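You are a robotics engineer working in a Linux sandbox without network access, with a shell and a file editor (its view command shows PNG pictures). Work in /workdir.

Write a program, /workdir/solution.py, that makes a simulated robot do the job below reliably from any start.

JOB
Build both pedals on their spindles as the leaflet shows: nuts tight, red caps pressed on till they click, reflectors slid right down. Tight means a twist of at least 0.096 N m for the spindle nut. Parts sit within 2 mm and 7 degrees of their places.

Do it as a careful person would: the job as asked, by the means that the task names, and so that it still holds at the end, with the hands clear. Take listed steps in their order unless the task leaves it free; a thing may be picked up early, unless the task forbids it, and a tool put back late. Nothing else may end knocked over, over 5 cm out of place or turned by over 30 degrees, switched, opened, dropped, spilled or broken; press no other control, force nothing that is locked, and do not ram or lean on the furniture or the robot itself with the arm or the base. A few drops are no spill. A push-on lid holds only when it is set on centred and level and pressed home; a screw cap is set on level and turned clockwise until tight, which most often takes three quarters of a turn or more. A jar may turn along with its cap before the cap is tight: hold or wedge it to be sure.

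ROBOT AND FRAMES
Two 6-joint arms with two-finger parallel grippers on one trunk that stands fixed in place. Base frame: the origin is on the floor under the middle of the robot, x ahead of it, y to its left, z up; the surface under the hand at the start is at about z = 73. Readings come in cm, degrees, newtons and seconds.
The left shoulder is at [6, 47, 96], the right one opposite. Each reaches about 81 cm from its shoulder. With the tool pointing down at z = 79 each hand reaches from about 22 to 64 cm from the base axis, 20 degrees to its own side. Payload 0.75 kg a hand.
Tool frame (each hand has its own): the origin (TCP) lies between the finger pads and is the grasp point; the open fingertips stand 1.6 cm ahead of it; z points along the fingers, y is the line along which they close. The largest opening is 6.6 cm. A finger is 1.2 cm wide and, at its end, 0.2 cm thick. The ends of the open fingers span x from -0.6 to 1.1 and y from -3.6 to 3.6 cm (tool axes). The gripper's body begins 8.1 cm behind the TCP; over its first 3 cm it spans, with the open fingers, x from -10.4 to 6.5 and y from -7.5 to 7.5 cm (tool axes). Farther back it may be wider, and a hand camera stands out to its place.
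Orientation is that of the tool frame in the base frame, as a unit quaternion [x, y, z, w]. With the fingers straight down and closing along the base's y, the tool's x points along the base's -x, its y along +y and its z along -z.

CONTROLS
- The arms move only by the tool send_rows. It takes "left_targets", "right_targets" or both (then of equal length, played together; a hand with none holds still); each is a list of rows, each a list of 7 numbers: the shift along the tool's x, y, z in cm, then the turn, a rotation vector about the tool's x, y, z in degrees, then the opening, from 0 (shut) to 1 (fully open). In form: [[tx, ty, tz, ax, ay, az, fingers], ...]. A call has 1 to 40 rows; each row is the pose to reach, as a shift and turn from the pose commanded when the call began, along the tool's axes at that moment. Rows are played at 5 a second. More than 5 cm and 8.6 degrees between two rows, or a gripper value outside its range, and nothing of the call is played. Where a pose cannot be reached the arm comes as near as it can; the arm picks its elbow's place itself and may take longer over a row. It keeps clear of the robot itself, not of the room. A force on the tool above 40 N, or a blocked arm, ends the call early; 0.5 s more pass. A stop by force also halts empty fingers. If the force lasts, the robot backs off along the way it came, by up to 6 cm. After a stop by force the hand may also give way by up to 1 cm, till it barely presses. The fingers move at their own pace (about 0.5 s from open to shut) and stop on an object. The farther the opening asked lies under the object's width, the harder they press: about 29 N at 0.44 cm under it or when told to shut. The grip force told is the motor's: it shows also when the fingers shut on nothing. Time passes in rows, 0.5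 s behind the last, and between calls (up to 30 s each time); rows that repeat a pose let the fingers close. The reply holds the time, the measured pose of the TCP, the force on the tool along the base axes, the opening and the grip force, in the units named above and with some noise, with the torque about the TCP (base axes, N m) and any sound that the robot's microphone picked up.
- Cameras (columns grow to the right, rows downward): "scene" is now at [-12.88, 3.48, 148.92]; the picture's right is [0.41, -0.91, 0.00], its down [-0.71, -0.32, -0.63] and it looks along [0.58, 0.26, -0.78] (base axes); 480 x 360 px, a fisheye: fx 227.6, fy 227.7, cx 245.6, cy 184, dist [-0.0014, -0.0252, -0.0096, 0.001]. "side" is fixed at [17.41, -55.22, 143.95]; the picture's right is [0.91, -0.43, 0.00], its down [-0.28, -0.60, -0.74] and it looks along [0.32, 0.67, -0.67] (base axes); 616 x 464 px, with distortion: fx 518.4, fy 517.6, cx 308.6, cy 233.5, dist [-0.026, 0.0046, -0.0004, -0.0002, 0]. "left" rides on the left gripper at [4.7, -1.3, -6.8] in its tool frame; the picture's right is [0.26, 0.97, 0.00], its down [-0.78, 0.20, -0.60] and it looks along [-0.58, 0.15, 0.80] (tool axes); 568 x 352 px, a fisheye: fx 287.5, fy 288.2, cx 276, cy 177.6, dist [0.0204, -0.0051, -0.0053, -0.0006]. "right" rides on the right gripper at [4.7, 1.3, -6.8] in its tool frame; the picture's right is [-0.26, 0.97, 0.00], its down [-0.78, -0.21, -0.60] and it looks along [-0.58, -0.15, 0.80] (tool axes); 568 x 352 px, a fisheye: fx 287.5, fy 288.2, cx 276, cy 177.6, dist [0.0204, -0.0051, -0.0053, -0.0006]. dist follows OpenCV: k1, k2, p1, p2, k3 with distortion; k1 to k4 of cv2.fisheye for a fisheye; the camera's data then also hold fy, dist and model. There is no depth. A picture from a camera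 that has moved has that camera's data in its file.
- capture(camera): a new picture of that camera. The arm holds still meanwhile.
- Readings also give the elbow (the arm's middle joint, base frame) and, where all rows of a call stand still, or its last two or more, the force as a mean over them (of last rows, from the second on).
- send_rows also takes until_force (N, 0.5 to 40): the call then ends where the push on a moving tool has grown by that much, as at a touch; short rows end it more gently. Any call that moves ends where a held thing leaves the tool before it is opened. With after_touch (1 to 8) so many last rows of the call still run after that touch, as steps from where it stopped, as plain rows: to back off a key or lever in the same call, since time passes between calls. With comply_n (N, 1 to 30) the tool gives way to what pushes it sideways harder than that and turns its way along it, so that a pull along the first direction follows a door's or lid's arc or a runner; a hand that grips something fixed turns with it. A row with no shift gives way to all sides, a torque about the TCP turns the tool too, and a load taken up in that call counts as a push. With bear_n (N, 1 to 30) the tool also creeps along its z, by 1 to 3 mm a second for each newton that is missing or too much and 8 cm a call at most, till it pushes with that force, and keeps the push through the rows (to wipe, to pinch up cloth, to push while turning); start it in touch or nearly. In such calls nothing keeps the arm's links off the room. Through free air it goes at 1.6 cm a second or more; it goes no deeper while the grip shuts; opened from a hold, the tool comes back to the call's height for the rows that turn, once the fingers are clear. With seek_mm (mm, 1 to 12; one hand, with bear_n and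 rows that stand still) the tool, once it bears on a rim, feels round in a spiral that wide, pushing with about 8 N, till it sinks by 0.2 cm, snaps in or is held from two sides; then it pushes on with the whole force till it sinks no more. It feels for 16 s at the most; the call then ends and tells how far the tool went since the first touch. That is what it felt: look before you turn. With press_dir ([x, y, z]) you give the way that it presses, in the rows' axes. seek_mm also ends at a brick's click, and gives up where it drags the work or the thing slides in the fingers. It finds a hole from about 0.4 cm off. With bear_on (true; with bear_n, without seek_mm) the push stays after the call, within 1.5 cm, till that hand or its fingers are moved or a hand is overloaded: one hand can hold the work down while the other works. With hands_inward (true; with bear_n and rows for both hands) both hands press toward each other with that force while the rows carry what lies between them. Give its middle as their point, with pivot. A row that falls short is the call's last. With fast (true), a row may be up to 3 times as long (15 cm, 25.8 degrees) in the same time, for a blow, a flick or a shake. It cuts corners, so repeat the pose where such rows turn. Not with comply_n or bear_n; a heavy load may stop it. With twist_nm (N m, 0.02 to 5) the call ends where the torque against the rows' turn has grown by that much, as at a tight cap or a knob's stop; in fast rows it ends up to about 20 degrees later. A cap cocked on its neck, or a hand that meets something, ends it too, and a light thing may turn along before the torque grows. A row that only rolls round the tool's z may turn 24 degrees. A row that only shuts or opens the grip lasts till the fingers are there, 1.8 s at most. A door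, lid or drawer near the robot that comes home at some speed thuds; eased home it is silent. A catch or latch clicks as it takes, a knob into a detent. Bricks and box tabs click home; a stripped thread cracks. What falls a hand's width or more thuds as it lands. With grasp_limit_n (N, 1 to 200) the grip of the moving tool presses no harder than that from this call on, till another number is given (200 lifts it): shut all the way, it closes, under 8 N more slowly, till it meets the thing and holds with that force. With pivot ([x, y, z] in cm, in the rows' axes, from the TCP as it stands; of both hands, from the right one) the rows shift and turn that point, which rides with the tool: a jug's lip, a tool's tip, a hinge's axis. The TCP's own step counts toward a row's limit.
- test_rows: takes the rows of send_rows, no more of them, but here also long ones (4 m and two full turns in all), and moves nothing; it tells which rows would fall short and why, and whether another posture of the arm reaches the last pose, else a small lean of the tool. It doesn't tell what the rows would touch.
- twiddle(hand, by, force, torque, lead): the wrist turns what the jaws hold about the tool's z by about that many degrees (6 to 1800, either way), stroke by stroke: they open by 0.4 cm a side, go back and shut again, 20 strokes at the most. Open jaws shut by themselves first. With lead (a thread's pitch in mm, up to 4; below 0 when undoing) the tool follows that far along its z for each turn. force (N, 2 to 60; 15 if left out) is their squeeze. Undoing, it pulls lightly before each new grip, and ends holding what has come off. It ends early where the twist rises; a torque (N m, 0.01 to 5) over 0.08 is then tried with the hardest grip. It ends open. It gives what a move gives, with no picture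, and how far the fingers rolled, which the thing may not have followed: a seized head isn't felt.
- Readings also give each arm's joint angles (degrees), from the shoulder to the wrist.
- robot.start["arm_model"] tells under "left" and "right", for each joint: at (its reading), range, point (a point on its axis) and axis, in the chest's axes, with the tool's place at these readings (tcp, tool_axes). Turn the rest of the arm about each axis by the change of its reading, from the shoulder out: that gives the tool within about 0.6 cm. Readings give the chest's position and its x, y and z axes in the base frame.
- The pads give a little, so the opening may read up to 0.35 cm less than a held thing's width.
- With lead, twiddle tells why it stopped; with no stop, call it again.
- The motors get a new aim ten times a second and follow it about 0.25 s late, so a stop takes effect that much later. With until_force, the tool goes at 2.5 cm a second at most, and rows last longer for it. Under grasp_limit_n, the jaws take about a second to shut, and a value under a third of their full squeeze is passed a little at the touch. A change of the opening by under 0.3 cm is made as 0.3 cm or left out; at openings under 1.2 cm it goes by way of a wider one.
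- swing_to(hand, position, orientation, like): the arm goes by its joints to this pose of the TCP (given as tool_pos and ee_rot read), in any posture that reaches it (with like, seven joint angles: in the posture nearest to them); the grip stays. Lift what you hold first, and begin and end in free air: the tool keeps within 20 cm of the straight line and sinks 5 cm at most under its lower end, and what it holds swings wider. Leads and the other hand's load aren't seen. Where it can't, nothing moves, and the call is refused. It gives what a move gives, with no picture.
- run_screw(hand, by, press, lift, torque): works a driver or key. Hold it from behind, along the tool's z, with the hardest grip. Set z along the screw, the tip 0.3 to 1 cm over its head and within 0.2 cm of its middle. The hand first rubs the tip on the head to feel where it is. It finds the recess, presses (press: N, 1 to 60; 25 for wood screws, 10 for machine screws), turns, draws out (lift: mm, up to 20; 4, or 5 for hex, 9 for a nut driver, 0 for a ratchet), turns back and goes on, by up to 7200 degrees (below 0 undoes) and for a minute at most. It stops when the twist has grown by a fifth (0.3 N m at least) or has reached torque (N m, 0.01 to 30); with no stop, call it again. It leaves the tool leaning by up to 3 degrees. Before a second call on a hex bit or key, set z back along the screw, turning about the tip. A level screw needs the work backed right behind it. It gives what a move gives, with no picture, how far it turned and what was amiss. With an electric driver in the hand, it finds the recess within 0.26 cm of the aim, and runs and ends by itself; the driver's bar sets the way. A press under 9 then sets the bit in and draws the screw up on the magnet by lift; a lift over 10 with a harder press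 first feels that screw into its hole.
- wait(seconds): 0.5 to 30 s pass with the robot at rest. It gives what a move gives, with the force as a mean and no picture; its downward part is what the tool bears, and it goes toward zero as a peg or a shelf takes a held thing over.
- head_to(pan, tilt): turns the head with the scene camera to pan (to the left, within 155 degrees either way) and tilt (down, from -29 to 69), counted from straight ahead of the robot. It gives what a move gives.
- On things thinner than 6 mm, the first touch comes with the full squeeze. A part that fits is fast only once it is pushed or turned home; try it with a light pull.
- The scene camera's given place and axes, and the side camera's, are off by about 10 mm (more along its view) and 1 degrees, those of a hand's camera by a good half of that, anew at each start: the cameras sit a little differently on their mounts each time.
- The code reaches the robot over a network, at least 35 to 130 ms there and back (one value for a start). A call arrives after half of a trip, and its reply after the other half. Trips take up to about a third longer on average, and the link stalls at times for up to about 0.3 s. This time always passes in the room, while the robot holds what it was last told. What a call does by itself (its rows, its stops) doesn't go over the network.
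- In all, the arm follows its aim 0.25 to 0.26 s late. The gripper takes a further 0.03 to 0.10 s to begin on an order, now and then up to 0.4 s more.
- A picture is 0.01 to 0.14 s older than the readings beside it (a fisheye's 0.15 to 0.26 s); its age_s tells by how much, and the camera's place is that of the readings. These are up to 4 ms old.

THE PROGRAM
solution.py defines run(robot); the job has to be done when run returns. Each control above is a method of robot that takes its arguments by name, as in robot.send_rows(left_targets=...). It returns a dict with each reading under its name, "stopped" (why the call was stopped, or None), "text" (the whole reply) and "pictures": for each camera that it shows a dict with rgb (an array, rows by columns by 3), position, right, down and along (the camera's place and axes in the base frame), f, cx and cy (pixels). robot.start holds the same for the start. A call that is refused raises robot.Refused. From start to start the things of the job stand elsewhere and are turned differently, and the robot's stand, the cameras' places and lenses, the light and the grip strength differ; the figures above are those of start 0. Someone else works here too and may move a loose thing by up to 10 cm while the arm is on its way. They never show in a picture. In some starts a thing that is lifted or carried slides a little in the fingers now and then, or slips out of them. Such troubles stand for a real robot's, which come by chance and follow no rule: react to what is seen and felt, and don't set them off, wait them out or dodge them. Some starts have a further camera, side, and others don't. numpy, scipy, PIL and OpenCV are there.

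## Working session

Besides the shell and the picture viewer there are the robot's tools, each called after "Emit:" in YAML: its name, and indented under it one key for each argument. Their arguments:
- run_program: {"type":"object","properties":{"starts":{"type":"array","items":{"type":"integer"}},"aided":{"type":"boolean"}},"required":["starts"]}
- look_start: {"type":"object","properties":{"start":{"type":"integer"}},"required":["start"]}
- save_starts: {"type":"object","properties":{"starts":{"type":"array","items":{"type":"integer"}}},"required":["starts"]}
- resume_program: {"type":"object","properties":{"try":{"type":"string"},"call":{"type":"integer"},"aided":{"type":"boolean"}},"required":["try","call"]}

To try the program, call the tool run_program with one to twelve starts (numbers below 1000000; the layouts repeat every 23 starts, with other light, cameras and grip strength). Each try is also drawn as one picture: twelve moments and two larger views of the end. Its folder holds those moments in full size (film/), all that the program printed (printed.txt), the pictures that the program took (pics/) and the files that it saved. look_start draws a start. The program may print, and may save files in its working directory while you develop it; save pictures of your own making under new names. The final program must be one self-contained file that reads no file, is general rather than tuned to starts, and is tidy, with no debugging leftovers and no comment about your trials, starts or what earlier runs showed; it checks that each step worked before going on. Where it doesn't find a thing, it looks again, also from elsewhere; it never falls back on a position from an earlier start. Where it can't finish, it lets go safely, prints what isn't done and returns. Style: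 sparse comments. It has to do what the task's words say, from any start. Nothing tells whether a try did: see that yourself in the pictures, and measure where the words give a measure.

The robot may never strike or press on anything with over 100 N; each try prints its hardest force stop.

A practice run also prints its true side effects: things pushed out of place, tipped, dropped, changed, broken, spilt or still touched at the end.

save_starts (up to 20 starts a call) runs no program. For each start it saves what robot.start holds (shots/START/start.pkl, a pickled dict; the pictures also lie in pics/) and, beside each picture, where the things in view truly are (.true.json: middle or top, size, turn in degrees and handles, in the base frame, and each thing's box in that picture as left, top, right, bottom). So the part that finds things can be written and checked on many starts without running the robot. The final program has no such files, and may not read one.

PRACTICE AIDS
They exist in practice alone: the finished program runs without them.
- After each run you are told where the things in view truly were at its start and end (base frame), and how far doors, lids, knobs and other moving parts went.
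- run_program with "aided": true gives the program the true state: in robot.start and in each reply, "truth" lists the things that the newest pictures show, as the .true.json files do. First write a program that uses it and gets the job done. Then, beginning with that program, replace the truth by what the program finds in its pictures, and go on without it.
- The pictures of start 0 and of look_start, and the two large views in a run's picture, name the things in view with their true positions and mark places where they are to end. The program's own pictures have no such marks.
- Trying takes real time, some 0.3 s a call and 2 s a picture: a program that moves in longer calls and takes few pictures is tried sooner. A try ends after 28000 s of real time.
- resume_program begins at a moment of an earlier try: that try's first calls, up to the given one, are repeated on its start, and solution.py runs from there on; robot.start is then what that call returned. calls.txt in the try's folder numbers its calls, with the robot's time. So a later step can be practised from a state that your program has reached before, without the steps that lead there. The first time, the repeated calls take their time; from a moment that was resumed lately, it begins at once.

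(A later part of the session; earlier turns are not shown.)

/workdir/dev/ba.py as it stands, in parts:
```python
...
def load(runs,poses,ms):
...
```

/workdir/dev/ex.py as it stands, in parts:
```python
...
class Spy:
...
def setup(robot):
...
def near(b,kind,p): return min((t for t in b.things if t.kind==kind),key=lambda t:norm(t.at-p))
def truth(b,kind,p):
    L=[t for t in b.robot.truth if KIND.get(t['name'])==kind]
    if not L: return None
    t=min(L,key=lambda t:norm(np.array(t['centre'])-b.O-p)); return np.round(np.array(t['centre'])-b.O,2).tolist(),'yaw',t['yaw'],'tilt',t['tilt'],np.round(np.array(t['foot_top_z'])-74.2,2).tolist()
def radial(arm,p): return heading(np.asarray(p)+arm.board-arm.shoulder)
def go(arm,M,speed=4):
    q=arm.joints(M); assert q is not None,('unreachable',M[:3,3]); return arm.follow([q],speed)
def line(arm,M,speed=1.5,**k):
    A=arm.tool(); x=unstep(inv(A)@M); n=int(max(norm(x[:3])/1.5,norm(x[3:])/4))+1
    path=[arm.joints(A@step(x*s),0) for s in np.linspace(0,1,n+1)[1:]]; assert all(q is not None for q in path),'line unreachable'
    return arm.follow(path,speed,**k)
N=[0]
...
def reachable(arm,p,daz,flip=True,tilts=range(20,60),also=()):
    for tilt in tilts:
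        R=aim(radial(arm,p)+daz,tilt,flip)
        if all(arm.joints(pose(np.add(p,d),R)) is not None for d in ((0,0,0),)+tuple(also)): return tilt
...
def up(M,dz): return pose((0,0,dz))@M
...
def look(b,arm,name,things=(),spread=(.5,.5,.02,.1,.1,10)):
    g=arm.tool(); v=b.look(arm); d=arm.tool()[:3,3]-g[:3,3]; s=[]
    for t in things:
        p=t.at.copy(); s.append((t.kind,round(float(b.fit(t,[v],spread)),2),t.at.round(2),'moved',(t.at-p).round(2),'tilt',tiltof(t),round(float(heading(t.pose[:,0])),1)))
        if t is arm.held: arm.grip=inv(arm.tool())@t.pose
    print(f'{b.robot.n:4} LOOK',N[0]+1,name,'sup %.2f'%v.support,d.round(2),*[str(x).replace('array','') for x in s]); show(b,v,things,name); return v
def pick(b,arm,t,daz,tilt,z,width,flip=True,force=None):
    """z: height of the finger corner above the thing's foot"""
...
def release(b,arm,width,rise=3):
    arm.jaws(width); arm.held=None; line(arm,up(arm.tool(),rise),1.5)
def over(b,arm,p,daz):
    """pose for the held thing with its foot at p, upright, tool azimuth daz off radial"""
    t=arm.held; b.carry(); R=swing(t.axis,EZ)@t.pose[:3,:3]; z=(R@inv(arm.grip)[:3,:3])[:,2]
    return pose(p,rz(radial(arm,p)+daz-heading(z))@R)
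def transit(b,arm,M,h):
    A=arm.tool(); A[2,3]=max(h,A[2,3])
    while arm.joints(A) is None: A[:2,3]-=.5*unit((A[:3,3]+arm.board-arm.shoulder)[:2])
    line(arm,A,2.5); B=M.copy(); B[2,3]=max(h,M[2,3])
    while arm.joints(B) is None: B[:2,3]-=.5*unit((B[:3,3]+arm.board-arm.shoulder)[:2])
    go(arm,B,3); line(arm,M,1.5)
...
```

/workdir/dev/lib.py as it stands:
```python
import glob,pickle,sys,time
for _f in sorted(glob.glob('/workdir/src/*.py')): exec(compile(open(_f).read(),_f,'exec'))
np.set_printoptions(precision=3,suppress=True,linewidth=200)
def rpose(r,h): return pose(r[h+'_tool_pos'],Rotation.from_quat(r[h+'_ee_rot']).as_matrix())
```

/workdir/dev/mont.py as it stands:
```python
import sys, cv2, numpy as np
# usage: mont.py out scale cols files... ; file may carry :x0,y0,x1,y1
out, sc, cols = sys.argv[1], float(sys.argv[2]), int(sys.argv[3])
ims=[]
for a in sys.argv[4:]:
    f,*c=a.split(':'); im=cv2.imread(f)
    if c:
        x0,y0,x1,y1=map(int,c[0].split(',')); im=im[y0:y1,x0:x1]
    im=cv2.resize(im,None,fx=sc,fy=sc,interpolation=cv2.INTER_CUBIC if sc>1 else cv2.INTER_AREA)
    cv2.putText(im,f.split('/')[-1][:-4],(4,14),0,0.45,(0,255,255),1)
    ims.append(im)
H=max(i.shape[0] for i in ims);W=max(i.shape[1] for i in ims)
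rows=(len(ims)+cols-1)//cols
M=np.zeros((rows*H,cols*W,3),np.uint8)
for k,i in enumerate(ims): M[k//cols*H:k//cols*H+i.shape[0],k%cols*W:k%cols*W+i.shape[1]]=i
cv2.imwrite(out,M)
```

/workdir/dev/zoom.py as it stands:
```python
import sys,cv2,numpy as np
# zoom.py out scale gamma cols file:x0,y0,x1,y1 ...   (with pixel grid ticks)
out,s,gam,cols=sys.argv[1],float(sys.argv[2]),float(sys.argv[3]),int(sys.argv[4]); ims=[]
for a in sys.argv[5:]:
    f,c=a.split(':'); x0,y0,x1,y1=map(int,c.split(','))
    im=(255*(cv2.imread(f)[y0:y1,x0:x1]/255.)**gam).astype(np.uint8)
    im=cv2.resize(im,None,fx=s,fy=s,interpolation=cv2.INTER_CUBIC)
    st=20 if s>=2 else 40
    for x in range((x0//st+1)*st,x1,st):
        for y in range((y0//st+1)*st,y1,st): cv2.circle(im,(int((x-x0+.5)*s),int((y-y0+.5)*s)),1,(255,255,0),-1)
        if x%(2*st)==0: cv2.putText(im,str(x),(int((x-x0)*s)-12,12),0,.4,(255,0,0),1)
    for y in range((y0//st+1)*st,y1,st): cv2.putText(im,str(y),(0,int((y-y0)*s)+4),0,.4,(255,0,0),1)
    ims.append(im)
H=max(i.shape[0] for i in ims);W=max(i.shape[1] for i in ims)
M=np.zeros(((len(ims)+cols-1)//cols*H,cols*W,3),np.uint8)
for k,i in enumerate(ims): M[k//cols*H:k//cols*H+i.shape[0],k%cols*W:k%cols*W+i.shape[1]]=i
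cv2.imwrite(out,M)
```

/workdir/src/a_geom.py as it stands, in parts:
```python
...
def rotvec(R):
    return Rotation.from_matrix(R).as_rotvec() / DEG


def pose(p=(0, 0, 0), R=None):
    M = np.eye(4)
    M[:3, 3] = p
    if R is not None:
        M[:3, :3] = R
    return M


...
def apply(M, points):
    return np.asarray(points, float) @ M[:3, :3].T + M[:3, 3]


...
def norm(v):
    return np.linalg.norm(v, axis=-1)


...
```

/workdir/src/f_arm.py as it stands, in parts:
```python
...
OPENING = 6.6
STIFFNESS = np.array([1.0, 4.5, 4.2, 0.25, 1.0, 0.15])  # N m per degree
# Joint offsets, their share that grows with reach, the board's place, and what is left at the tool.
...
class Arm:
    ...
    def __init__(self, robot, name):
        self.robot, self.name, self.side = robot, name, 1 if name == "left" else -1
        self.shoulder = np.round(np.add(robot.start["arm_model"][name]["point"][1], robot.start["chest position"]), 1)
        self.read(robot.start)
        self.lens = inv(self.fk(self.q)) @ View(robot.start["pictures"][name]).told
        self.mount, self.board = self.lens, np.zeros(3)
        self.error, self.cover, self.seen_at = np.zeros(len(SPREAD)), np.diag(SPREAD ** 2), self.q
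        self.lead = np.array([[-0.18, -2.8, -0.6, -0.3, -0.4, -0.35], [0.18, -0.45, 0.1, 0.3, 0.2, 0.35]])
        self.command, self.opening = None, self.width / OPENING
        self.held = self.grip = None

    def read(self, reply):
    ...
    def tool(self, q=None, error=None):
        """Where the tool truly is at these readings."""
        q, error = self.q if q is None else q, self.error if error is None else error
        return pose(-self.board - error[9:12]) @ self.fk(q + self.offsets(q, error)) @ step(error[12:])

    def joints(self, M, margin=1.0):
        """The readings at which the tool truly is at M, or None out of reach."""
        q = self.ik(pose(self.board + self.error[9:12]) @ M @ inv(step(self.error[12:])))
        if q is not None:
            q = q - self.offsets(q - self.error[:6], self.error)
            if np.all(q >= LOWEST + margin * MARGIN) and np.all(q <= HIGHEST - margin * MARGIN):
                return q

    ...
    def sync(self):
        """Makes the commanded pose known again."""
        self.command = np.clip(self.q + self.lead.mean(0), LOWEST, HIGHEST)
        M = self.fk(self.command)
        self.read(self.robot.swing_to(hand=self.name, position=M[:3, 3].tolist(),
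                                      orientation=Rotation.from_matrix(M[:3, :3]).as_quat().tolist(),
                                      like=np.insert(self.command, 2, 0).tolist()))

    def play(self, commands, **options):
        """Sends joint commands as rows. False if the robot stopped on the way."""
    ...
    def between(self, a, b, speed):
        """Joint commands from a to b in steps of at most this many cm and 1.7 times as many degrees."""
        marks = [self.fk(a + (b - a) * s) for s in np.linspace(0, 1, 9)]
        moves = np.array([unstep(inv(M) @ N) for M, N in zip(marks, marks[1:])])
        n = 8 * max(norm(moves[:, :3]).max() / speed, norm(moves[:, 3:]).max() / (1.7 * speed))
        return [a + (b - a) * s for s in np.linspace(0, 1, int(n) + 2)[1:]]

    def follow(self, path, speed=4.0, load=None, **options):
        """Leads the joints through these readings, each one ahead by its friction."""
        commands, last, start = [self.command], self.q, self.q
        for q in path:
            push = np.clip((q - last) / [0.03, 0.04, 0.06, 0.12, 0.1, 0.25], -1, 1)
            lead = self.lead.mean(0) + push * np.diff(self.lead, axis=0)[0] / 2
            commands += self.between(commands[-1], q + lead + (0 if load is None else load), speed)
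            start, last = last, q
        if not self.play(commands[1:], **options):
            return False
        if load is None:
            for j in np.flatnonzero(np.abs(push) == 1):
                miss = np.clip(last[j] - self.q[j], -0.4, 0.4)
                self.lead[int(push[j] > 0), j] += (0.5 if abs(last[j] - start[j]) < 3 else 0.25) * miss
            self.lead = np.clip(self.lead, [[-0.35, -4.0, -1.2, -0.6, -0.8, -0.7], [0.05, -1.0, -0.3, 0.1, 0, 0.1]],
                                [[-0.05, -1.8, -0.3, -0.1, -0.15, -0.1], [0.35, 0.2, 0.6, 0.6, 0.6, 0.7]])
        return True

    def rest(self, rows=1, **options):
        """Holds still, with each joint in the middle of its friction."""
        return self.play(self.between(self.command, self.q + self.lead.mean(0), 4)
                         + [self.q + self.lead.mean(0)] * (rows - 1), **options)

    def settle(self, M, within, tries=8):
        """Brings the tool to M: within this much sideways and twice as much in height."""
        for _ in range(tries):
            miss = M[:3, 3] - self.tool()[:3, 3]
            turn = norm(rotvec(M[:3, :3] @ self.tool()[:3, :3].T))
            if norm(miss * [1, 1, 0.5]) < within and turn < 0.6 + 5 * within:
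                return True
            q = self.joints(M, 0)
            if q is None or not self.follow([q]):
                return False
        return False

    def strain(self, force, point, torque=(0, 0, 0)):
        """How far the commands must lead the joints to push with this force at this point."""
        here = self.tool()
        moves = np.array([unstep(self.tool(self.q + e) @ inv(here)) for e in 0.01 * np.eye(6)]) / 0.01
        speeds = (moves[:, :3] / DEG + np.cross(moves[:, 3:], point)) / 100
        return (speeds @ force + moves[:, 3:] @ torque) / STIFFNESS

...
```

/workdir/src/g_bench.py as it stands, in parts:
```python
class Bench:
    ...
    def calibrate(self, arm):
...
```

```bash
cd /workdir; cat runs/010_start1/printed.txt | cut -c1-220 | head -70
```

```text
cal 0.9831932773109243
  10 LOOK 1 survey sup 0.88 [ 0.03 -0.27 -0.17] ('body', 0.88, ([ 10.56, -19.97,   0.  ]), 'moved', ([ 0.06, -0.07,  0.  ]), 'tilt', ([-0., -0.]), -108.2)
  14 LOOK 2 survey sup 0.91 [0.09 0.19 0.15] ('body', 0.83, ([ 10.59, -19.94,   0.  ]), 'moved', ([0.03, 0.03, 0.  ]), 'tilt', ([-0., -0.]), -108.3)
tilt 35
  19 LOOK 3 pre sup 0.91 [-0.04  0.09 -0.22] ('body', 0.8, ([ 10.55, -19.92,   0.01]), 'moved', ([-0.04,  0.02,  0.01]), 'tilt', ([-0., -0.]), -108.0)
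  22 LOOK 4 pre2 sup 0.96 [-0.    0.1  -0.08] ('body', 0.72, ([ 10.55, -19.95,   0.01]), 'moved', ([-0.01, -0.03,  0.  ]), 'tilt', ([-0., -0.]), -108.1)
settle True
  29 at         [  9.63 -20.04   7.54] w 4.5 0.1 F [ 7.   2.7 -3.9] held None
  30 shut       [  9.63 -19.98   7.62] w 2.41 29.9 F [ 5.3  2.4 -0.2] held None
  32 LOOK 5 shut sup 0.92 [0.07 0.04 0.  ] ('body', 0.77, ([ 10.57, -19.94,   0.02]), 'moved', ([-0.06, -0.03,  0.  ]), 'tilt', ([-0.5,  0.3]), -112.0)
  35 LOOK 6 lifted sup 0.98 [ 0.09 -0.04  0.07] ('body', 0.76, ([ 10.37, -19.94,   2.82]), 'moved', ([ 0.03, -0.03,  0.02]), 'tilt', ([-0.3,  0.6]), -111.8)
([10.3, -19.9, 6.3], 'yaw', -111.0, 'tilt', 1, [2.7, 9.9])
  40 LOOK 7 align sup 0.96 [ 0.01  0.02 -0.09] ('body', 0.8, ([-0.01, -6.21, 11.04]), 'moved', ([0.04, 0.  , 0.02]), 'tilt', ([-0.2, -0.1]), -97.6)
settle True [-0.03  0.02  8.59]
  44 LOOK 8 align sup 0.95 [-0.03 -0.   -0.05] ('body', 0.83, ([-0.07, -6.23, 11.29]), 'moved', ([ 0.01, -0.  , -0.  ]), 'tilt', ([0.3, 0.2]), -97.7)
settle False [0.09 0.04 8.72]
([0.1, -6.0, 14.9], 'yaw', -97.0, 'tilt', 0, [11.4, 18.5])
   down 8.33 [-0.07  0.07  8.03] [-3.4 -2.5  0.5] 2.41
   down 8.07 [0.01 0.01 8.  ] [ 6.3  4.7 -3.3] 2.41
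   down 7.80 [0.08 0.08 8.21] [10.2  7.2 -0.3] 2.41
   down 7.53 [ 0.06 -0.01  7.73] [1.4 1.5 2. ] 2.41
   down 7.27 [-0.16 -0.02  7.01] [-6.4 -4.5 -0.1] 2.41
   down 7.00 [ 0.06 -0.14  7.05] [10.5  7.8 -1.2] 2.41
   down 6.25 [0.01 0.03 6.2 ] [1.1 0.3 1.6] 2.41
   down 5.50 [0.07 0.09 5.6 ] [1.6 1.1 2.6] 2.41
   down 4.75 [0.01 0.1  4.73] [1.9 1.9 2.2] 2.41
   down 4.00 [0.02 0.11 3.97] [1.3 2.6 2.7] 2.41
   down 3.25 [0.1  0.04 3.31] [1.  0.5 2.1] 2.41
   down 2.50 [0.   0.05 2.53] [1.2 0.7 4.1] 2.41
   down 1.75 [0.18 0.09 2.5 ] [-2.  -0.6 14.2] 2.41
  67 LOOK 9 down sup 0.90 [ 0.01  0.12 -0.03] ('body', 0.74, ([ 0.08, -6.08,  5.19]), 'moved', ([-0.12, -0.07, -0.03]), 'tilt', ([0.4, 0.6]), -96.9)
([0.0, -6.0, 8.7], 'yaw', -97.0, 'tilt', 3, [5.0, 12.4])
  71 LOOK 10 released sup 0.93 [0.04 0.01 0.1 ] ('body', 0.68, ([-0.11, -6.31,  5.28]), 'moved', ([-0.19, -0.23,  0.09]), 'tilt', ([2.2, 2. ]), -96.9)
([0.0, -6.1, 8.7], 'yaw', -97.0, 'tilt', 4, [4.9, 12.4])
  76 LOOK 11 pre sup 0.75 [-0.    0.01 -0.11] ('bearing', 1.0, ([ -3.  , -16.53,   0.8 ]), 'moved', ([-0.  , -0.03, -0.  ]), 'tilt', ([0., 0.]), -90.0)
  79 LOOK 12 pre2 sup 0.85 [ 0.13  0.07 -0.02] ('bearing', 0.78, ([ -3.01, -16.53,   0.79]), 'moved', ([-0.01,  0.01, -0.01]), 'tilt', ([0., 0.]), -90.0)
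settle True
  86 at         [ -3.87 -16.72   2.27] w 3.61 0.0 F [ 3.5  2.4 -3.7] held None
  87 shut       [ -3.82 -16.65   2.34] w 1.78 30.2 F [-0.4 -0.9  0.1] held None
  89 LOOK 13 shut sup 0.81 [0.06 0.02 0.01] ('bearing', 0.7, ([ -3.  , -16.43,   0.8 ]), 'moved', ([-0.05,  0.07, -0.01]), 'tilt', ([-0. ,  0.1]), -90.0)
  92 LOOK 14 lifted sup 0.74 [0.1  0.1  0.05] ('bearing', 0.67, ([ -2.91, -16.41,   3.77]), 'moved', ([ 0.  , -0.  , -0.03]), 'tilt', ([-0.1,  0.5]), -90.5)
([-2.9, -16.4, 4.2], 'yaw', -90.0, 'tilt', 0, [3.9, 4.5])
  97 LOOK 15 align sup 0.92 [0.09 0.05 0.02] ('bearing', 0.87, ([ 0.13, -5.9 , 12.07]), 'moved', ([ 0.01,  0.  , -0.  ]), 'tilt', ([-0.9, -0.4]), -84.1)
settle False [0.07 0.26 2.78]
 107 LOOK 16 align sup 0.92 [ 0.03  0.06 -0.02] ('bearing', 0.83, ([ 0.11, -5.88, 11.96]), 'moved', ([ 0.02,  0.  , -0.  ]), 'tilt', ([-0.3, -0.3]), -83.7)
settle False [0.11 0.21 2.76]
([0.1, -5.9, 12.4], 'yaw', -84.0, 'tilt', 5, [12.0, 12.8])
   down 1.91 [0.14 0.21 2.75] [ 5.7  7.8 15.7] 1.78
 118 LOOK 17 down sup 0.93 [0.01 0.1  0.01] ('bearing', 0.84, ([ 0.15, -5.89, 11.96]), 'moved', ([-0., -0.,  0.]), 'tilt', ([-0.9, -0.5]), -83.9)
([0.1, -5.9, 12.4], 'yaw', -84.0, 'tilt', 4, [12.0, 12.8])
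 122 LOOK 18 released sup 0.94 [-0.01 -0.06 -0.06] ('bearing', 0.22, ([ 0.01, -6.13, 11.8 ]), 'moved', ([-0.14, -0.24, -0.17]), 'tilt', ([-1. , -0.8]), -83.9)
([0.2, -6.5, 12.3], 'yaw', -85.0, 'tilt', 19, [11.7, 12.9])
```

```bash
cd /workdir; python dev/mont.py /tmp/a.png 0.6 3 $(for n in 005 008 009 010 013 014; do echo $(ls runs/010_start1/v$n*.png):250,0,950,560; done)
```

```text
(no output)
```

View /tmp/a.png

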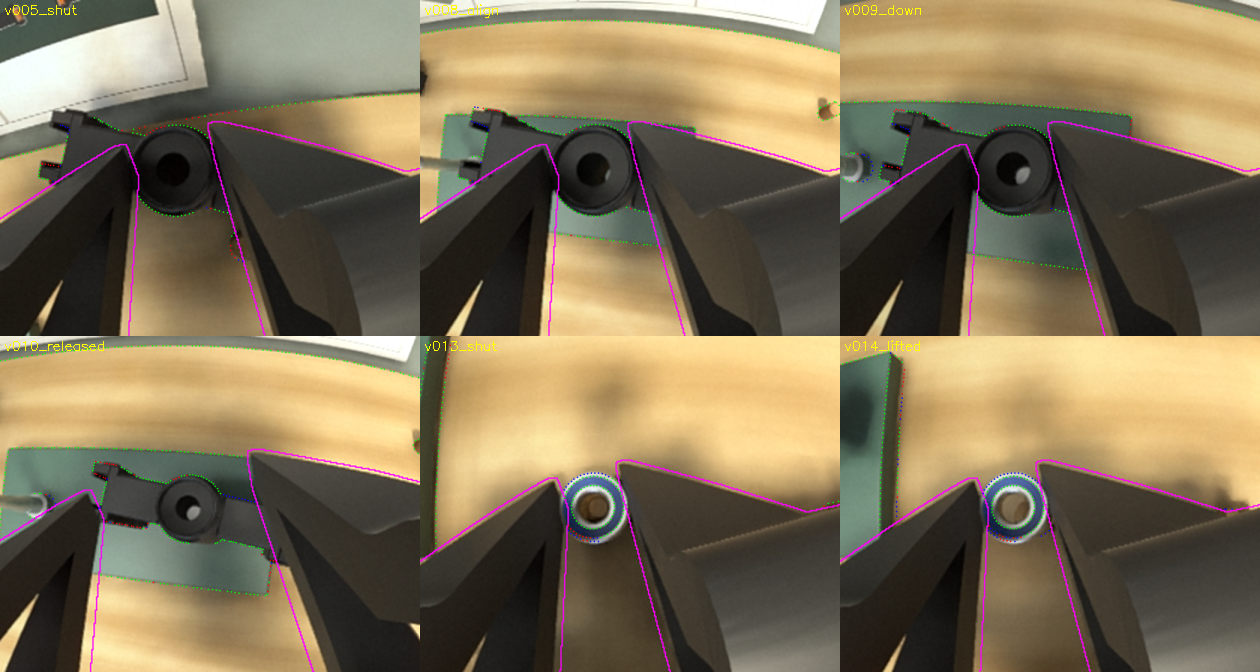

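```bash
cd /workdir; python dev/zoom.py /tmp/a.png 3.5 0.8 3 runs/004_start0/pics/022_right.png:220,10,340,200 runs/004_start0/pics/027_right.png:200,0,320,190 runs/004_start0/pics/084_right.png:0,110,120,300
```

```text
(no output)
```

View /tmp/a.png

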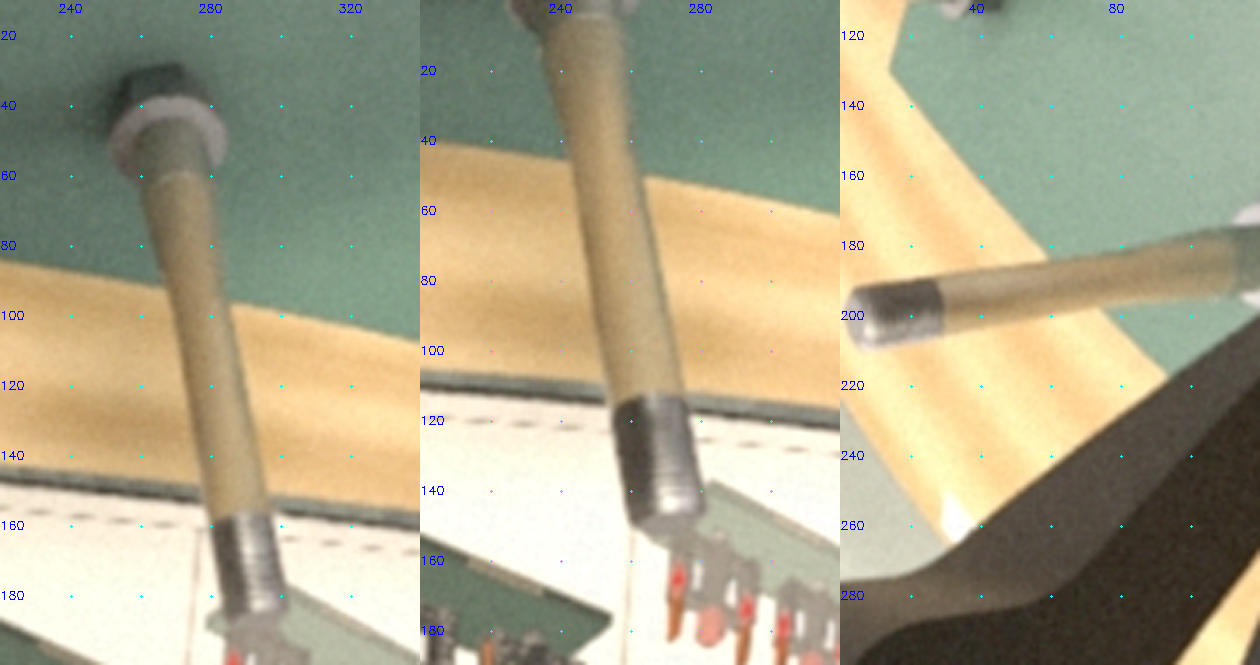

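```bash
cd /workdir
python - <<'E'
s=open('src/f_arm.py').read()
a=s.index('    def follow('); b=s.index('    def rest(')
s=s[:a]+'''    def follow(self, path, speed=4.0, load=None, **options):
        """Leads the joints through these readings, each one ahead by its friction.

        Without a load the move is taken to be free, and it teaches that friction.
        """
        commands, last = [self.command], self.q
        for q in path:
            way = np.sign(q - last) * (np.abs(q - last) > [0.02, 0.07, 0.1, 0.15, 0.1, 0.2])
            lead = self.lead.mean(0) + way * np.diff(self.lead, axis=0)[0] / 2
            commands += self.between(commands[-1], q + lead + (0 if load is None else load), speed)
            last = q
        if not self.play(commands[1:], **options):
            return False
        if load is None:
            change = np.clip(last - self.q, -0.4, 0.4) * [0.2, 0.35, 0.2, 0.1, 0.1, 0.1]
            self.lead = np.clip(self.lead + change * [way < 0, way > 0], *LEAD_LIMITS)
        return True

'''+s[b:]
a=s.index('    def settle('); b=s.index('    def strain(')
s=s[:a]+'''    def nudge(self, M, point=(0, 0, 0), load=None):
        """A small move to M. Only three joints take up what a point on the tool is off sideways."""
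        q = self.joints(M, 0)
        if q is None:
            return False
        q = np.where(np.abs(q - self.q) < [0, 0, 0.7, 1.0, 0, 1.0], self.q, q)
        here = apply(self.tool(q), point)
        slopes = np.array([apply(self.tool(q + e), point) - here for e in 0.01 * np.eye(6)]).T / 0.01
        free = np.array([1, 1, 0.05, 0.05, 1, 0.05])
        change = np.linalg.lstsq(np.vstack([slopes * free, 0.03 * np.eye(6)]), np.r_[apply(M, point) - here, np.zeros(6)],
                                 rcond=None)[0]
        return self.follow([q + free * change], load=load)

    def settle(self, M, within, point=(0, 0, 0), height=0.15, tries=10):
        """Brings a point on the tool to where M puts it, within this much sideways."""
        for _ in range(tries):
            miss = apply(M, point) - apply(self.tool(), point)
            level = abs(miss[2]) < height
            if level and norm(miss[:2]) < within and norm(rotvec(M[:3, :3] @ self.tool()[:3, :3].T)) < 1.2:
                return True
            if not self.nudge(pose((0, 0, -miss[2] * (1 if level else 0.15))) @ M, point):
                break
        return False

'''+s[b:]
s=s.replace('''STIFFNESS =''','''# How far a command leads a joint that moves backward, and one that moves forward.
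LEAD = np.array([[-0.18, -2.8, -0.6, -0.3, -0.4, -0.35], [0.18, -0.45, 0.1, 0.3, 0.2, 0.35]])
LEAD_LIMITS = LEAD - [0.1, 1.0, 0.4, 0.2, 0.3, 0.2], LEAD + [0.1, 0.8, 0.4, 0.2, 0.3, 0.2]
STIFFNESS =''')
s=s.replace('''self.lead = np.array([[-0.18, -2.8, -0.6, -0.3, -0.4, -0.35], [0.18, -0.45, 0.1, 0.3, 0.2, 0.35]])''','self.lead = LEAD')
open('src/f_arm.py','w').write(s)
E
cat >> dev/ex.py <<'E'
def checkpoint(b,name):
    r=b.robot; b.robot=None
    for a in b.arms: a.robot=None
    for t in b.things: t.matches=None
    pickle.dump((b,r.n,N[0]),open(f'/workdir/dev/ck_{name}.pkl','wb')); b.robot=r
    for a in b.arms: a.robot=r
    print('CHECKPOINT',name,'call',r.n)
def restore(robot,name):
    b,n,N[0]=pickle.load(open(f'/workdir/dev/ck_{name}.pkl','rb')); b.robot=robot=Spy(robot); robot.n=n
    for a in b.arms: a.robot=robot
    for t in b.things: t.model=MODELS[t.kind]
    return robot,b
def foot(arm): return (arm.tool()@arm.grip)[:3,3]
def sink(b,arm,goal,floor,off=(0,0),stepz=0.3,stalls=3,quiet=False):
    """lowers the held thing under a light push; returns the height above goal where it stays"""
    hist=[foot(arm)[2]-goal[2,3]]; L=[]
    while hist[-1]>floor:
        arm.nudge(pose((*off,hist[-1]-stepz))@goal@inv(arm.grip),arm.grip[:3,3],np.zeros(6)); h=foot(arm)-goal[:3,3]; hist.append(h[2]); L.append('(%d,%d,%d)'%tuple(np.round(h*100)))
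        if len(hist)>stalls and hist[-1-stalls]-hist[-1]<0.07: break
    if not quiet: print(b.robot.n,'  sink',' '.join(L),arm.force)
    return hist[-1]
PAT=[(0,0),(0,0)]+[tuple(r*rz(a)[:2,0]) for r,a0 in ((.08,0),(.15,30)) for a in a0+np.array([0,180,60,240,120,300])]
def peck(b,arm,goal,floor,n=14,stepz=.3):
    for off in PAT[:n]:
        h=sink(b,arm,goal,floor,off,stepz)
        if h<=floor: return True
        nxt=PAT[min(PAT.index(off)+1,len(PAT)-1)]
        arm.settle(pose((*nxt,h+.35))@goal@inv(arm.grip),.05,arm.grip[:3,3],.2,5)
    return False
def align(b,arm,goal,dz,spread,n=2):
    for i in range(n):
        look(b,arm,'align',[arm.held],spread); k=b.robot.n
        print('settle',arm.settle(up(goal,dz)@inv(arm.grip),0.05,arm.grip[:3,3],.2),b.robot.n-k,(foot(arm)-goal[:3,3]).round(2))
E
cat > solution.py <<'E'
import sys; sys.path.insert(0,'/workdir/dev')
from ex import *
def run(robot):
    robot,b=setup(robot); arm=b.arms[1]; arm.sync()
    def P(p,daz,tilt,flip): return pose(p,aim(radial(arm,p)+daz,tilt,flip))
    go(arm,P((-14,-18,22),-25,25,True)); print('cal',b.calibrate(arm))
    body=near(b,'body',(8,-20,0)); S=np.array([0,-SPINDLE_Y,0])
    arm.opening=1
    for p,daz,tilt in (((-6,-15,19),20,35),((-2,-12,19),-20,40)):
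        go(arm,P(p,daz,tilt,True)); look(b,arm,'survey',[body])
    tilt=max(38,reachable(arm,S+[0,0,20],-15),reachable(arm,body.at+[0,0,14],-15)); print('tilt',tilt)
    pick(b,arm,body,-15,tilt,6.2,4.5)
    line(arm,up(arm.tool(),3),1.5); look(b,arm,'lifted',[body],(.1,.1,.1,1,1,2)); print(truth(b,'body',body.at))
    goal=over(b,arm,S+[0,0,SEAT],-15)
    transit(b,arm,up(goal,9)@inv(arm.grip),20); align(b,arm,goal,8.7,(.05,.05,.05,.5,.5,2)); print(truth(b,'body',body.at))
    print(peck(b,arm,goal,7.2)); line(arm,up(goal,3.3)@inv(arm.grip),1); align(b,arm,goal,3.1,(.05,.05,.05,.5,.5,2),1); print(truth(b,'body',body.at))
    print(peck(b,arm,goal,1.5)); sink(b,arm,goal,-1)
    look(b,arm,'down',[body],(.1,.1,.1,2,2,2)); print(truth(b,'body',body.at))
    release(b,arm,4.5); look(b,arm,'released',[body],(.2,.2,.5,2,2,5)); print(truth(b,'body',body.at))
    checkpoint(b,'body%d'%round(b.O[1]))
E
```

```text
(no output)
```

Emit:
run_program:
  starts: [1,0]
  aided: true

```text
start 1: the program ran to its end; ended at 86 s after 73 calls; force stops 0; side effects: none; picture: runs/011_start1/film.png
truly, at the start (base frame, cm): pedal body middle [67.1, 13.0, 77.7], turned 76.0 degrees; pedal bearing middle [55.5, 11.0, 75.3], turned -90.0 degrees; amber reflector middle [54.5, 19.0, 77.0], turned -90.0 degrees; amber reflector middle [54.5, 24.5, 77.0], turned -90.0 degrees; pedal body middle [69.0, -25.4, 77.7], turned -108.0 degrees; pedal bearing middle [55.5, -22.0, 75.3], turned -90.0 degrees; amber reflector middle [54.5, -30.0, 77.0], turned -90.0 degrees; amber reflector middle [54.5, -35.5, 77.0], turned -90.0 degrees; spindle nut middle [42.8, 1.6, 74.6], turned 107.0 degrees; dust cap middle [39.1, 14.4, 74.1], turned -82.0 degrees; spindle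 nut middle [47.0, -22.0, 74.6], turned -90.0 degrees; dust cap middle [43.2, -26.7, 75.3], turned -118.0 degrees; blue nipple driver middle [36.2, 44.0, 79.6], turned -90.0 degrees; driver holder middle [36.0, 44.0, 75.3], turned -90.0 degrees; rim plug middle [25.3, 42.6, 75.2], turned -90.0 degrees; rim plug middle [21.7, 42.6, 75.2], turned -90.0 degrees
truly, at the end (base frame, cm): pedal body middle [67.1, 13.0, 77.7], turned 76.0 degrees; pedal bearing middle [55.5, 11.0, 75.3], turned -90.0 degrees; amber reflector middle [54.5, 19.0, 77.0], turned -90.0 degrees; amber reflector middle [54.5, 24.5, 77.0], turned -90.0 degrees; pedal body middle [58.6, -11.7, 81.7], turned -112.0 degrees; pedal bearing middle [55.5, -22.0, 75.3], turned -90.0 degrees; amber reflector middle [54.5, -30.0, 77.0], turned -90.0 degrees; amber reflector middle [54.5, -35.5, 77.0], turned -90.0 degrees; spindle nut middle [42.8, 1.6, 74.6], turned 107.0 degrees; dust cap middle [39.1, 14.4, 74.1], turned -82.0 degrees; spindle nut middle [47.0, -22.0, 74.6], turned -90.0 degrees; dust cap middle [43.2, -26.7, 75.3], turned -118.0 degrees; pedal holder middle [58.6, -5.5, 79.6], turned -90.0 degrees; pedal parts board middle [56.5, -5.5, 74.7], turned -90.0 degrees; pedal leaflet middle [83.2, -5.5, 86.3], turned -90.0 degrees; blue nipple driver middle [36.2, 44.0, 79.6], turned -90.0 degrees
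[ 10.56, -19.97,   0.  ]), 'moved', ([ 0.06, -0.07,  0.  ]), 'tilt', ([-0., -0.]), -108.1)
  14 LOOK 2 survey sup 0.92 [0.08 0.25 0.11] ('body', 0.82, ([ 10.59, -19.96,   0.  ]), 'moved', ([0.03, 0.01, 0.  ]), 'tilt', ([-0., -0.]), -108.3)
tilt 38
  19 LOOK 3 pre sup 0.93 [-0.05  0.11 -0.23] ('body', 0.76, ([ 10.52, -19.93,   0.01]), 'moved', ([-0.07,  0.03,  0.01]), 'tilt', ([-0., -0.]), -107.7)
  22 LOOK 4 pre2 sup 0.93 [ 0.1   0.08 -0.04] ('body', 0.58, ([ 10.52, -19.96,   0.01]), 'moved', ([-0.  , -0.03,  0.  ]), 'tilt', ([-0., -0.]), -107.1)
settle True
  24 at         [  9.53 -20.05   7.4 ] w 4.5 0.0 F [-6.  -2.7  0.4] held None
  25 shut       [  9.63 -19.96   7.55] w 2.41 29.6 F [-2.  -0.8  1.1] held None
  27 LOOK 5 shut sup 0.90 [0.04 0.02 0.02] ('body', 0.44, ([ 10.49, -19.9 ,   0.03]), 'moved', ([-0.05,  0.06, -0.  ]), 'tilt', ([-0.4, -0.2]), -103.0)
  30 LOOK 6 lifted sup 0.94 [0.13 0.03 0.14] ('body', 0.46, ([ 10.34, -19.86,   2.17]), 'moved', ([-0.01,  0.01, -0.04]), 'tilt', ([ 0.3, -0.1]), -102.9)
([10.4, -19.8, 5.7], 'yaw', -122.0, 'tilt', 1, [2.1, 9.2])
  35 LOOK 7 align sup 0.91 [0.09 0.04 0.02] ('body', 0.4, ([-0.01, -6.12, 11.74]), 'moved', ([0.01, 0.02, 0.05]), 'tilt', ([0.2, 0.1]), -83.8)
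settle True 4 [-0.   -0.01  8.57]
  41 LOOK 8 align sup 0.91 [0.03 0.04 0.13] ('body', 0.44, ([ 0.03, -6.14, 11.48]), 'moved', ([0.  , 0.01, 0.03]), 'tilt', ([-0.2, -0.4]), -88.0)
settle True 1 [-0.03 -0.01  8.71]
([0.0, -6.1, 14.9], 'yaw', -112.0, 'tilt', 0, [11.4, 18.4])
47   sink (-3,-1,834) (-6,1,803) (13,5,787) (-11,-7,732) (-7,-3,702) [1.7 1.8 2.9]
True
  50 LOOK 9 align sup 0.90 [-0.05  0.04 -0.15] ('body', 0.39, ([ 0.1 , -6.28,  5.78]), 'moved', ([-0.  , -0.01,  0.01]), 'tilt', ([0. , 0.2]), -88.4)
settle True 2 [-0.   -0.03  3.04]
([0.1, -6.1, 9.3], 'yaw', -112.0, 'tilt', 0, [5.8, 12.8])
57   sink (10,6,275) (0,-4,244) (-1,-6,235) (8,0,238) (9,1,238) [-5.5 -6.   7.4]
64   sink (-6,-3,231) (-8,-14,185) (-2,0,156) (-7,-1,123) [-9.8 -5.1  4.9]
True
67   sink (-6,-1,124) (-6,-1,124) (4,-10,122) [-8.  -6.   7.4]
  69 LOOK 10 down sup 0.85 [0.02 0.08 0.06] ('body', 0.42, ([ 0.09, -6.2 ,  4.04]), 'moved', ([0.01, 0.04, 0.01]), 'tilt', ([-0.4, -0.4]), -88.6)
([0.1, -6.2, 7.5], 'yaw', -112.0, 'tilt', 1, [3.9, 11.1])
  73 LOOK 11 released sup 0.88 [-0.    0.06  0.06] ('body', 0.33, ([ 0.11, -6.18,  4.08]), 'moved', ([0.02, 0.02, 0.04]), 'tilt', ([-0.4, -0.3]), -87.1)
([0.1, -6.2, 7.5], 'yaw', -112.0, 'tilt', 1, [3.9, 11.1])
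CHECKPOINT body-6 call 73

start 0: the program ran to its end; ended at 96 s after 82 calls; force stops 0; side effects: none; picture: runs/011_start0/film.png
truly, at the start (base frame, cm): pedal body middle [65.6, 16.8, 77.7], turned 28.0 degrees; pedal bearing middle [55.5, 16.0, 75.3], turned -90.0 degrees; amber reflector middle [54.5, 24.0, 77.0], turned -90.0 degrees; amber reflector middle [54.5, 29.5, 77.0], turned -90.0 degrees; pedal body middle [64.7, -15.7, 77.7], turned 19.0 degrees; pedal bearing middle [55.5, -17.0, 75.3], turned -90.0 degrees; amber reflector middle [54.5, -25.0, 77.0], turned -90.0 degrees; amber reflector middle [54.5, -30.5, 77.0], turned -90.0 degrees; spindle nut middle [42.9, 14.9, 74.6], turned 28.0 degrees; dust cap middle [36.8, 20.6, 74.1], turned -153.0 degrees; spindle nut middle [47.0, -17.0, 74.6], turned -90.0 degrees; dust cap middle [41.9, -23.9, 75.3], turned -177.0 degrees; blue nipple driver middle [36.2, 49.0, 79.6], turned -90.0 degrees; rim plug middle [25.3, 47.6, 75.2], turned -90.0 degrees; driver holder middle [36.0, 49.0, 75.3], turned -90.0 degrees; rim plug middle [21.7, 47.6, 75.2], turned -90.0 degrees
truly, at the end (base frame, cm): pedal body middle [65.6, 16.8, 77.7], turned 28.0 degrees; pedal bearing middle [55.5, 16.0, 75.3], turned -90.0 degrees; amber reflector middle [54.5, 24.0, 77.0], turned -90.0 degrees; amber reflector middle [54.5, 29.5, 77.0], turned -90.0 degrees; pedal body middle [58.5, -6.7, 80.3], turned 28.0 degrees; pedal bearing middle [55.5, -17.0, 75.3], turned -90.0 degrees; amber reflector middle [54.5, -25.0, 77.0], turned -90.0 degrees; amber reflector middle [54.5, -30.5, 77.0], turned -90.0 degrees; spindle nut middle [42.9, 14.9, 74.6], turned 28.0 degrees; dust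 cap middle [36.8, 20.6, 74.1], turned -153.0 degrees; spindle nut middle [47.0, -17.0, 74.6], turned -90.0 degrees; dust cap middle [41.9, -23.9, 75.3], turned -177.0 degrees; pedal holder middle [58.5, -0.5, 79.6], turned -90.0 degrees; pedal parts board middle [56.5, -0.5, 74.7], turned -90.0 degrees; pedal leaflet middle [83.8, 1.3, 86.3], turned -91.0 degrees; blue nipple driver middle [36.2, 49.0, 79.6], turned -90.0 degrees
sup 0.93 [0.17 0.04 0.08] ('body', 0.92, ([  6.24, -15.22,   0.  ]), 'moved', ([ 0.04, -0.02,  0.  ]), 'tilt', ([ 0., -0.]), 19.2)
  14 LOOK 2 survey sup 0.92 [0.07 0.   0.07] ('body', 0.95, ([  6.23, -15.19,   0.  ]), 'moved', ([-0.02,  0.03,  0.  ]), 'tilt', ([ 0., -0.]), 18.8)
tilt 38
  19 LOOK 3 pre sup 0.92 [-0.12 -0.03 -0.05] ('body', 0.76, ([  6.19, -15.25,   0.02]), 'moved', ([-0.04, -0.06,  0.02]), 'tilt', ([-0., -0.]), 18.8)
  22 LOOK 4 pre2 sup 0.90 [ 0.07 -0.1  -0.05] ('body', 0.72, ([  6.21, -15.24,   0.03]), 'moved', ([0.02, 0.01, 0.01]), 'tilt', ([ 0. , -0.1]), 18.6)
settle True
  24 at         [  5.26 -15.45   7.48] w 4.5 0.1 F [ 0.5  0.3 -1.9] held None
  25 shut       [  5.3  -15.45   7.52] w 2.4 28.7 F [1.6 1.  0.5] held None
  27 LOOK 5 shut sup 0.91 [-0.02 -0.07 -0.03] ('body', 0.58, ([  6.29, -15.33,   0.04]), 'moved', ([ 0.09, -0.02,  0.03]), 'tilt', ([-0.5,  0.5]), 19.4)
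  30 LOOK 6 lifted sup 0.90 [-0.03 -0.09 -0.02] ('body', 0.53, ([  6.  , -15.3 ,   2.54]), 'moved', ([0.04, 0.03, 0.03]), 'tilt', ([-0.3,  0.1]), 19.5)
([5.9, -15.2, 5.9], 'yaw', 19.0, 'tilt', 1, [2.4, 9.5])
  35 LOOK 7 align sup 0.95 [-0.12 -0.23 -0.18] ('body', 0.56, ([-0.18, -6.58, 11.52]), 'moved', ([0.01, 0.01, 0.  ]), 'tilt', ([0.1, 0.2]), 28.2)
settle True 2 [-0.01  0.    8.51]
  39 LOOK 8 align sup 0.94 [-0.01 -0.21 -0.12] ('body', 0.56, ([-0.02, -6.4 , 11.14]), 'moved', ([ 0.  ,  0.01, -0.  ]), 'tilt', ([-0.1, -0.6]), 28.1)
settle True 7 [ 0.04 -0.    8.56]
([0.1, -6.3, 14.7], 'yaw', 28.0, 'tilt', 2, [11.2, 18.3])
50   sink (-18,-2,798) (8,-5,762) (-10,7,722) (1,-4,670) [-1.6 -0.9  0.5]
True
  53 LOOK 9 align sup 0.93 [ 0.   -0.08 -0.06] ('body', 0.56, ([-0.04, -6.28,  5.74]), 'moved', ([0.01, 0.01, 0.  ]), 'tilt', ([ 0.1, -0.1]), 28.3)
settle True 9 [-0.02  0.03  3.01]
([0.0, -6.2, 9.2], 'yaw', 28.0, 'tilt', 1, [5.7, 12.7])
69   sink (21,4,278) (11,-14,247) (17,10,241) (-3,1,202) (7,5,177) (2,0,151) (3,1,98) [-3.  -3.4  1.5]
True
76   sink (2,-1,54) (0,4,32) (-2,7,0) (4,4,-13) (6,6,-14) (7,5,-14) (8,6,-14) [-5.  -5.6  4.9]
  78 LOOK 10 down sup 0.88 [-0.03  0.    0.01] ('body', 0.62, ([ 0.04, -6.19,  2.63]), 'moved', ([ 0.  , -0.04,  0.01]), 'tilt', ([-0.3,  0.5]), 28.6)
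([0.0, -6.2, 6.1], 'yaw', 28.0, 'tilt', 0, [2.6, 9.6])
  82 LOOK 11 released sup 0.93 [ 0.05 -0.18  0.09] ('body', 0.66, ([ 0.08, -6.36,  2.66]), 'moved', ([ 0.04, -0.16,  0.02]), 'tilt', ([-0.7,  1.4]), 28.3)
([0.0, -6.2, 6.1], 'yaw', 28.0, 'tilt', 0, [2.6, 9.6])
CHECKPOINT body0 call 82
```

```bash
cd /workdir
cat > solution.py <<'E'
import sys; sys.path.insert(0,'/workdir/dev')
from ex import *
def run(robot):
    robot,b=setup(robot); arm=b.arms[1]; arm.sync(); rng=np.random.default_rng(1); L=[]
    def P(p,daz,tilt,flip): return pose(p,aim(radial(arm,p)+daz,tilt,flip))
    for tilt in (38,50):
      go(arm,P((0,-6,19),-15,tilt,True)); arm.rest(2); c=arm.command.copy(); print(arm.q)
      for name,size,rep,sub in (('tiny',.02,1,1),('small',.15,1,1),('small2',.15,3,1),('big',.6,1,1),('bigtail',.6,1,2),('bigtail0',.6,1,3)):
        Q=[];Tq=[]
        for i in range(16):
            t=c+size*(-1)**i*np.array([0,1,0,0,0,0]); rows=[t]*rep
            if sub==2: rows+=[t+[0,.02,0,0,0,0]]
            if sub==3: rows+=[t+[0,.004*k,0,0,0,0] for k in (1,2)]
            q0=arm.q; arm.play(rows); L.append((tilt,name,q0,arm.command,arm.q,arm.reply)); Q.append(arm.q); Tq.append(arm.strain(arm.force,arm.tool()[:3,3],arm.reply['right_moment'])*STIFFNESS)
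        print(tilt,name,'dq',np.std(np.diff(Q,axis=0),0).round(2),'tq',np.std(np.array(Tq)[::2],0).round(2),np.std(np.array(Tq)[1::2],0).round(2))
    pickle.dump(L,open('log.pkl','wb'))
E
```

```text
(no output)
```

Emit:
run_program:
  starts: [1]
  aided: true

```text
start 1: the program ran to its end; ended at 199 s after 197 calls; force stops 0; side effects: none; picture: runs/012_start1/film.png
truly, at the start (base frame, cm): pedal body middle [67.1, 13.0, 77.7], turned 76.0 degrees; pedal bearing middle [55.5, 11.0, 75.3], turned -90.0 degrees; amber reflector middle [54.5, 19.0, 77.0], turned -90.0 degrees; amber reflector middle [54.5, 24.5, 77.0], turned -90.0 degrees; pedal body middle [69.0, -25.4, 77.7], turned -108.0 degrees; pedal bearing middle [55.5, -22.0, 75.3], turned -90.0 degrees; amber reflector middle [54.5, -30.0, 77.0], turned -90.0 degrees; amber reflector middle [54.5, -35.5, 77.0], turned -90.0 degrees; spindle nut middle [42.8, 1.6, 74.6], turned 107.0 degrees; dust cap middle [39.1, 14.4, 74.1], turned -82.0 degrees; spindle nut middle [47.0, -22.0, 74.6], turned -90.0 degrees; dust cap middle [43.2, -26.7, 75.3], turned -118.0 degrees; blue nipple driver middle [36.2, 44.0, 79.6], turned -90.0 degrees; driver holder middle [36.0, 44.0, 75.3], turned -90.0 degrees; rim plug middle [25.3, 42.6, 75.2], turned -90.0 degrees; rim plug middle [21.7, 42.6, 75.2], turned -90.0 degrees
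truly, at the end (base frame, cm): pedal body middle [67.1, 13.0, 77.7], turned 76.0 degrees; pedal bearing middle [55.5, 11.0, 75.3], turned -90.0 degrees; amber reflector middle [54.5, 19.0, 77.0], turned -90.0 degrees; amber reflector middle [54.5, 24.5, 77.0], turned -90.0 degrees; pedal body middle [69.0, -25.4, 77.7], turned -108.0 degrees; pedal bearing middle [55.5, -22.0, 75.3], turned -90.0 degrees; amber reflector middle [54.5, -30.0, 77.0], turned -90.0 degrees; amber reflector middle [54.5, -35.5, 77.0], turned -90.0 degrees; spindle nut middle [42.8, 1.6, 74.6], turned 107.0 degrees; dust cap middle [39.1, 14.4, 74.1], turned -82.0 degrees; spindle nut middle [47.0, -22.0, 74.6], turned -90.0 degrees; dust cap middle [43.2, -26.7, 75.3], turned -118.0 degrees; pedal holder middle [58.5, -5.5, 79.6], turned -90.0 degrees; pedal parts board middle [56.5, -5.5, 74.7], turned -90.0 degrees; blue nipple driver middle [36.2, 44.0, 79.6], turned -90.0 degrees; pedal leaflet middle [83.2, -5.5, 86.3], turned -90.0 degrees
[  37.515   36.252   68.694  -17.893   39.823 -151.7  ]
38 tiny dq [0.01 0.02 0.03 0.03 0.02 0.02] tq [0.41 0.31 0.8  0.07 0.48 0.02] [0.38 0.3  0.61 0.06 0.36 0.02]
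38 small dq [0.01 0.01 0.08 0.06 0.12 0.02] tq [0.14 0.61 0.81 0.09 0.41 0.01] [0.29 0.39 0.97 0.09 0.59 0.02]
38 small2 dq [0.01 0.02 0.04 0.05 0.1  0.02] tq [0.23 0.44 0.66 0.08 0.37 0.02] [0.36 0.61 1.17 0.07 0.68 0.02]
38 big dq [0.01 0.01 0.07 0.19 0.19 0.15] tq [0.29 0.87 1.49 0.13 0.78 0.02] [0.26 0.76 1.42 0.11 0.73 0.03]
38 bigtail dq [0.01 0.01 0.09 0.19 0.25 0.14] tq [0.23 0.5  0.85 0.05 0.46 0.03] [0.31 0.54 1.06 0.11 0.52 0.02]
38 bigtail0 dq [0.01 0.01 0.12 0.18 0.31 0.22] tq [0.33 0.41 1.08 0.05 0.63 0.03] [0.28 0.7  1.4  0.1  0.76 0.03]
[  38.82    32.703   80.674  -39.925   23.629 -129.3  ]
50 tiny dq [0.01 0.02 0.03 0.03 0.03 0.03] tq [0.37 0.26 0.43 0.02 0.24 0.02] [0.29 0.38 0.34 0.03 0.1  0.02]
50 small dq [0.01 0.01 0.03 0.46 0.13 0.41] tq [0.26 0.32 0.71 0.08 0.39 0.03] [0.21 0.52 1.15 0.09 0.42 0.04]
50 small2 dq [0.01 0.01 0.02 0.58 0.07 0.49] tq [0.41 0.24 0.65 0.07 0.35 0.03] [0.5  0.47 0.71 0.08 0.34 0.02]
50 big dq [0.02 0.03 0.04 0.5  0.1  0.48] tq [0.34 0.35 0.52 0.06 0.21 0.02] [0.27 0.53 0.96 0.08 0.38 0.02]
50 bigtail dq [0.01 0.01 0.02 0.55 0.16 0.57] tq [0.26 0.49 0.77 0.07 0.31 0.03] [0.47 0.44 0.81 0.07 0.4  0.03]
50 bigtail0 dq [0.02 0.01 0.03 0.61 0.13 0.6 ] tq [0.32 0.57 0.73 0.08 0.22 0.02] [0.26 0.3  0.77 0.07 0.35 0.02]
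```

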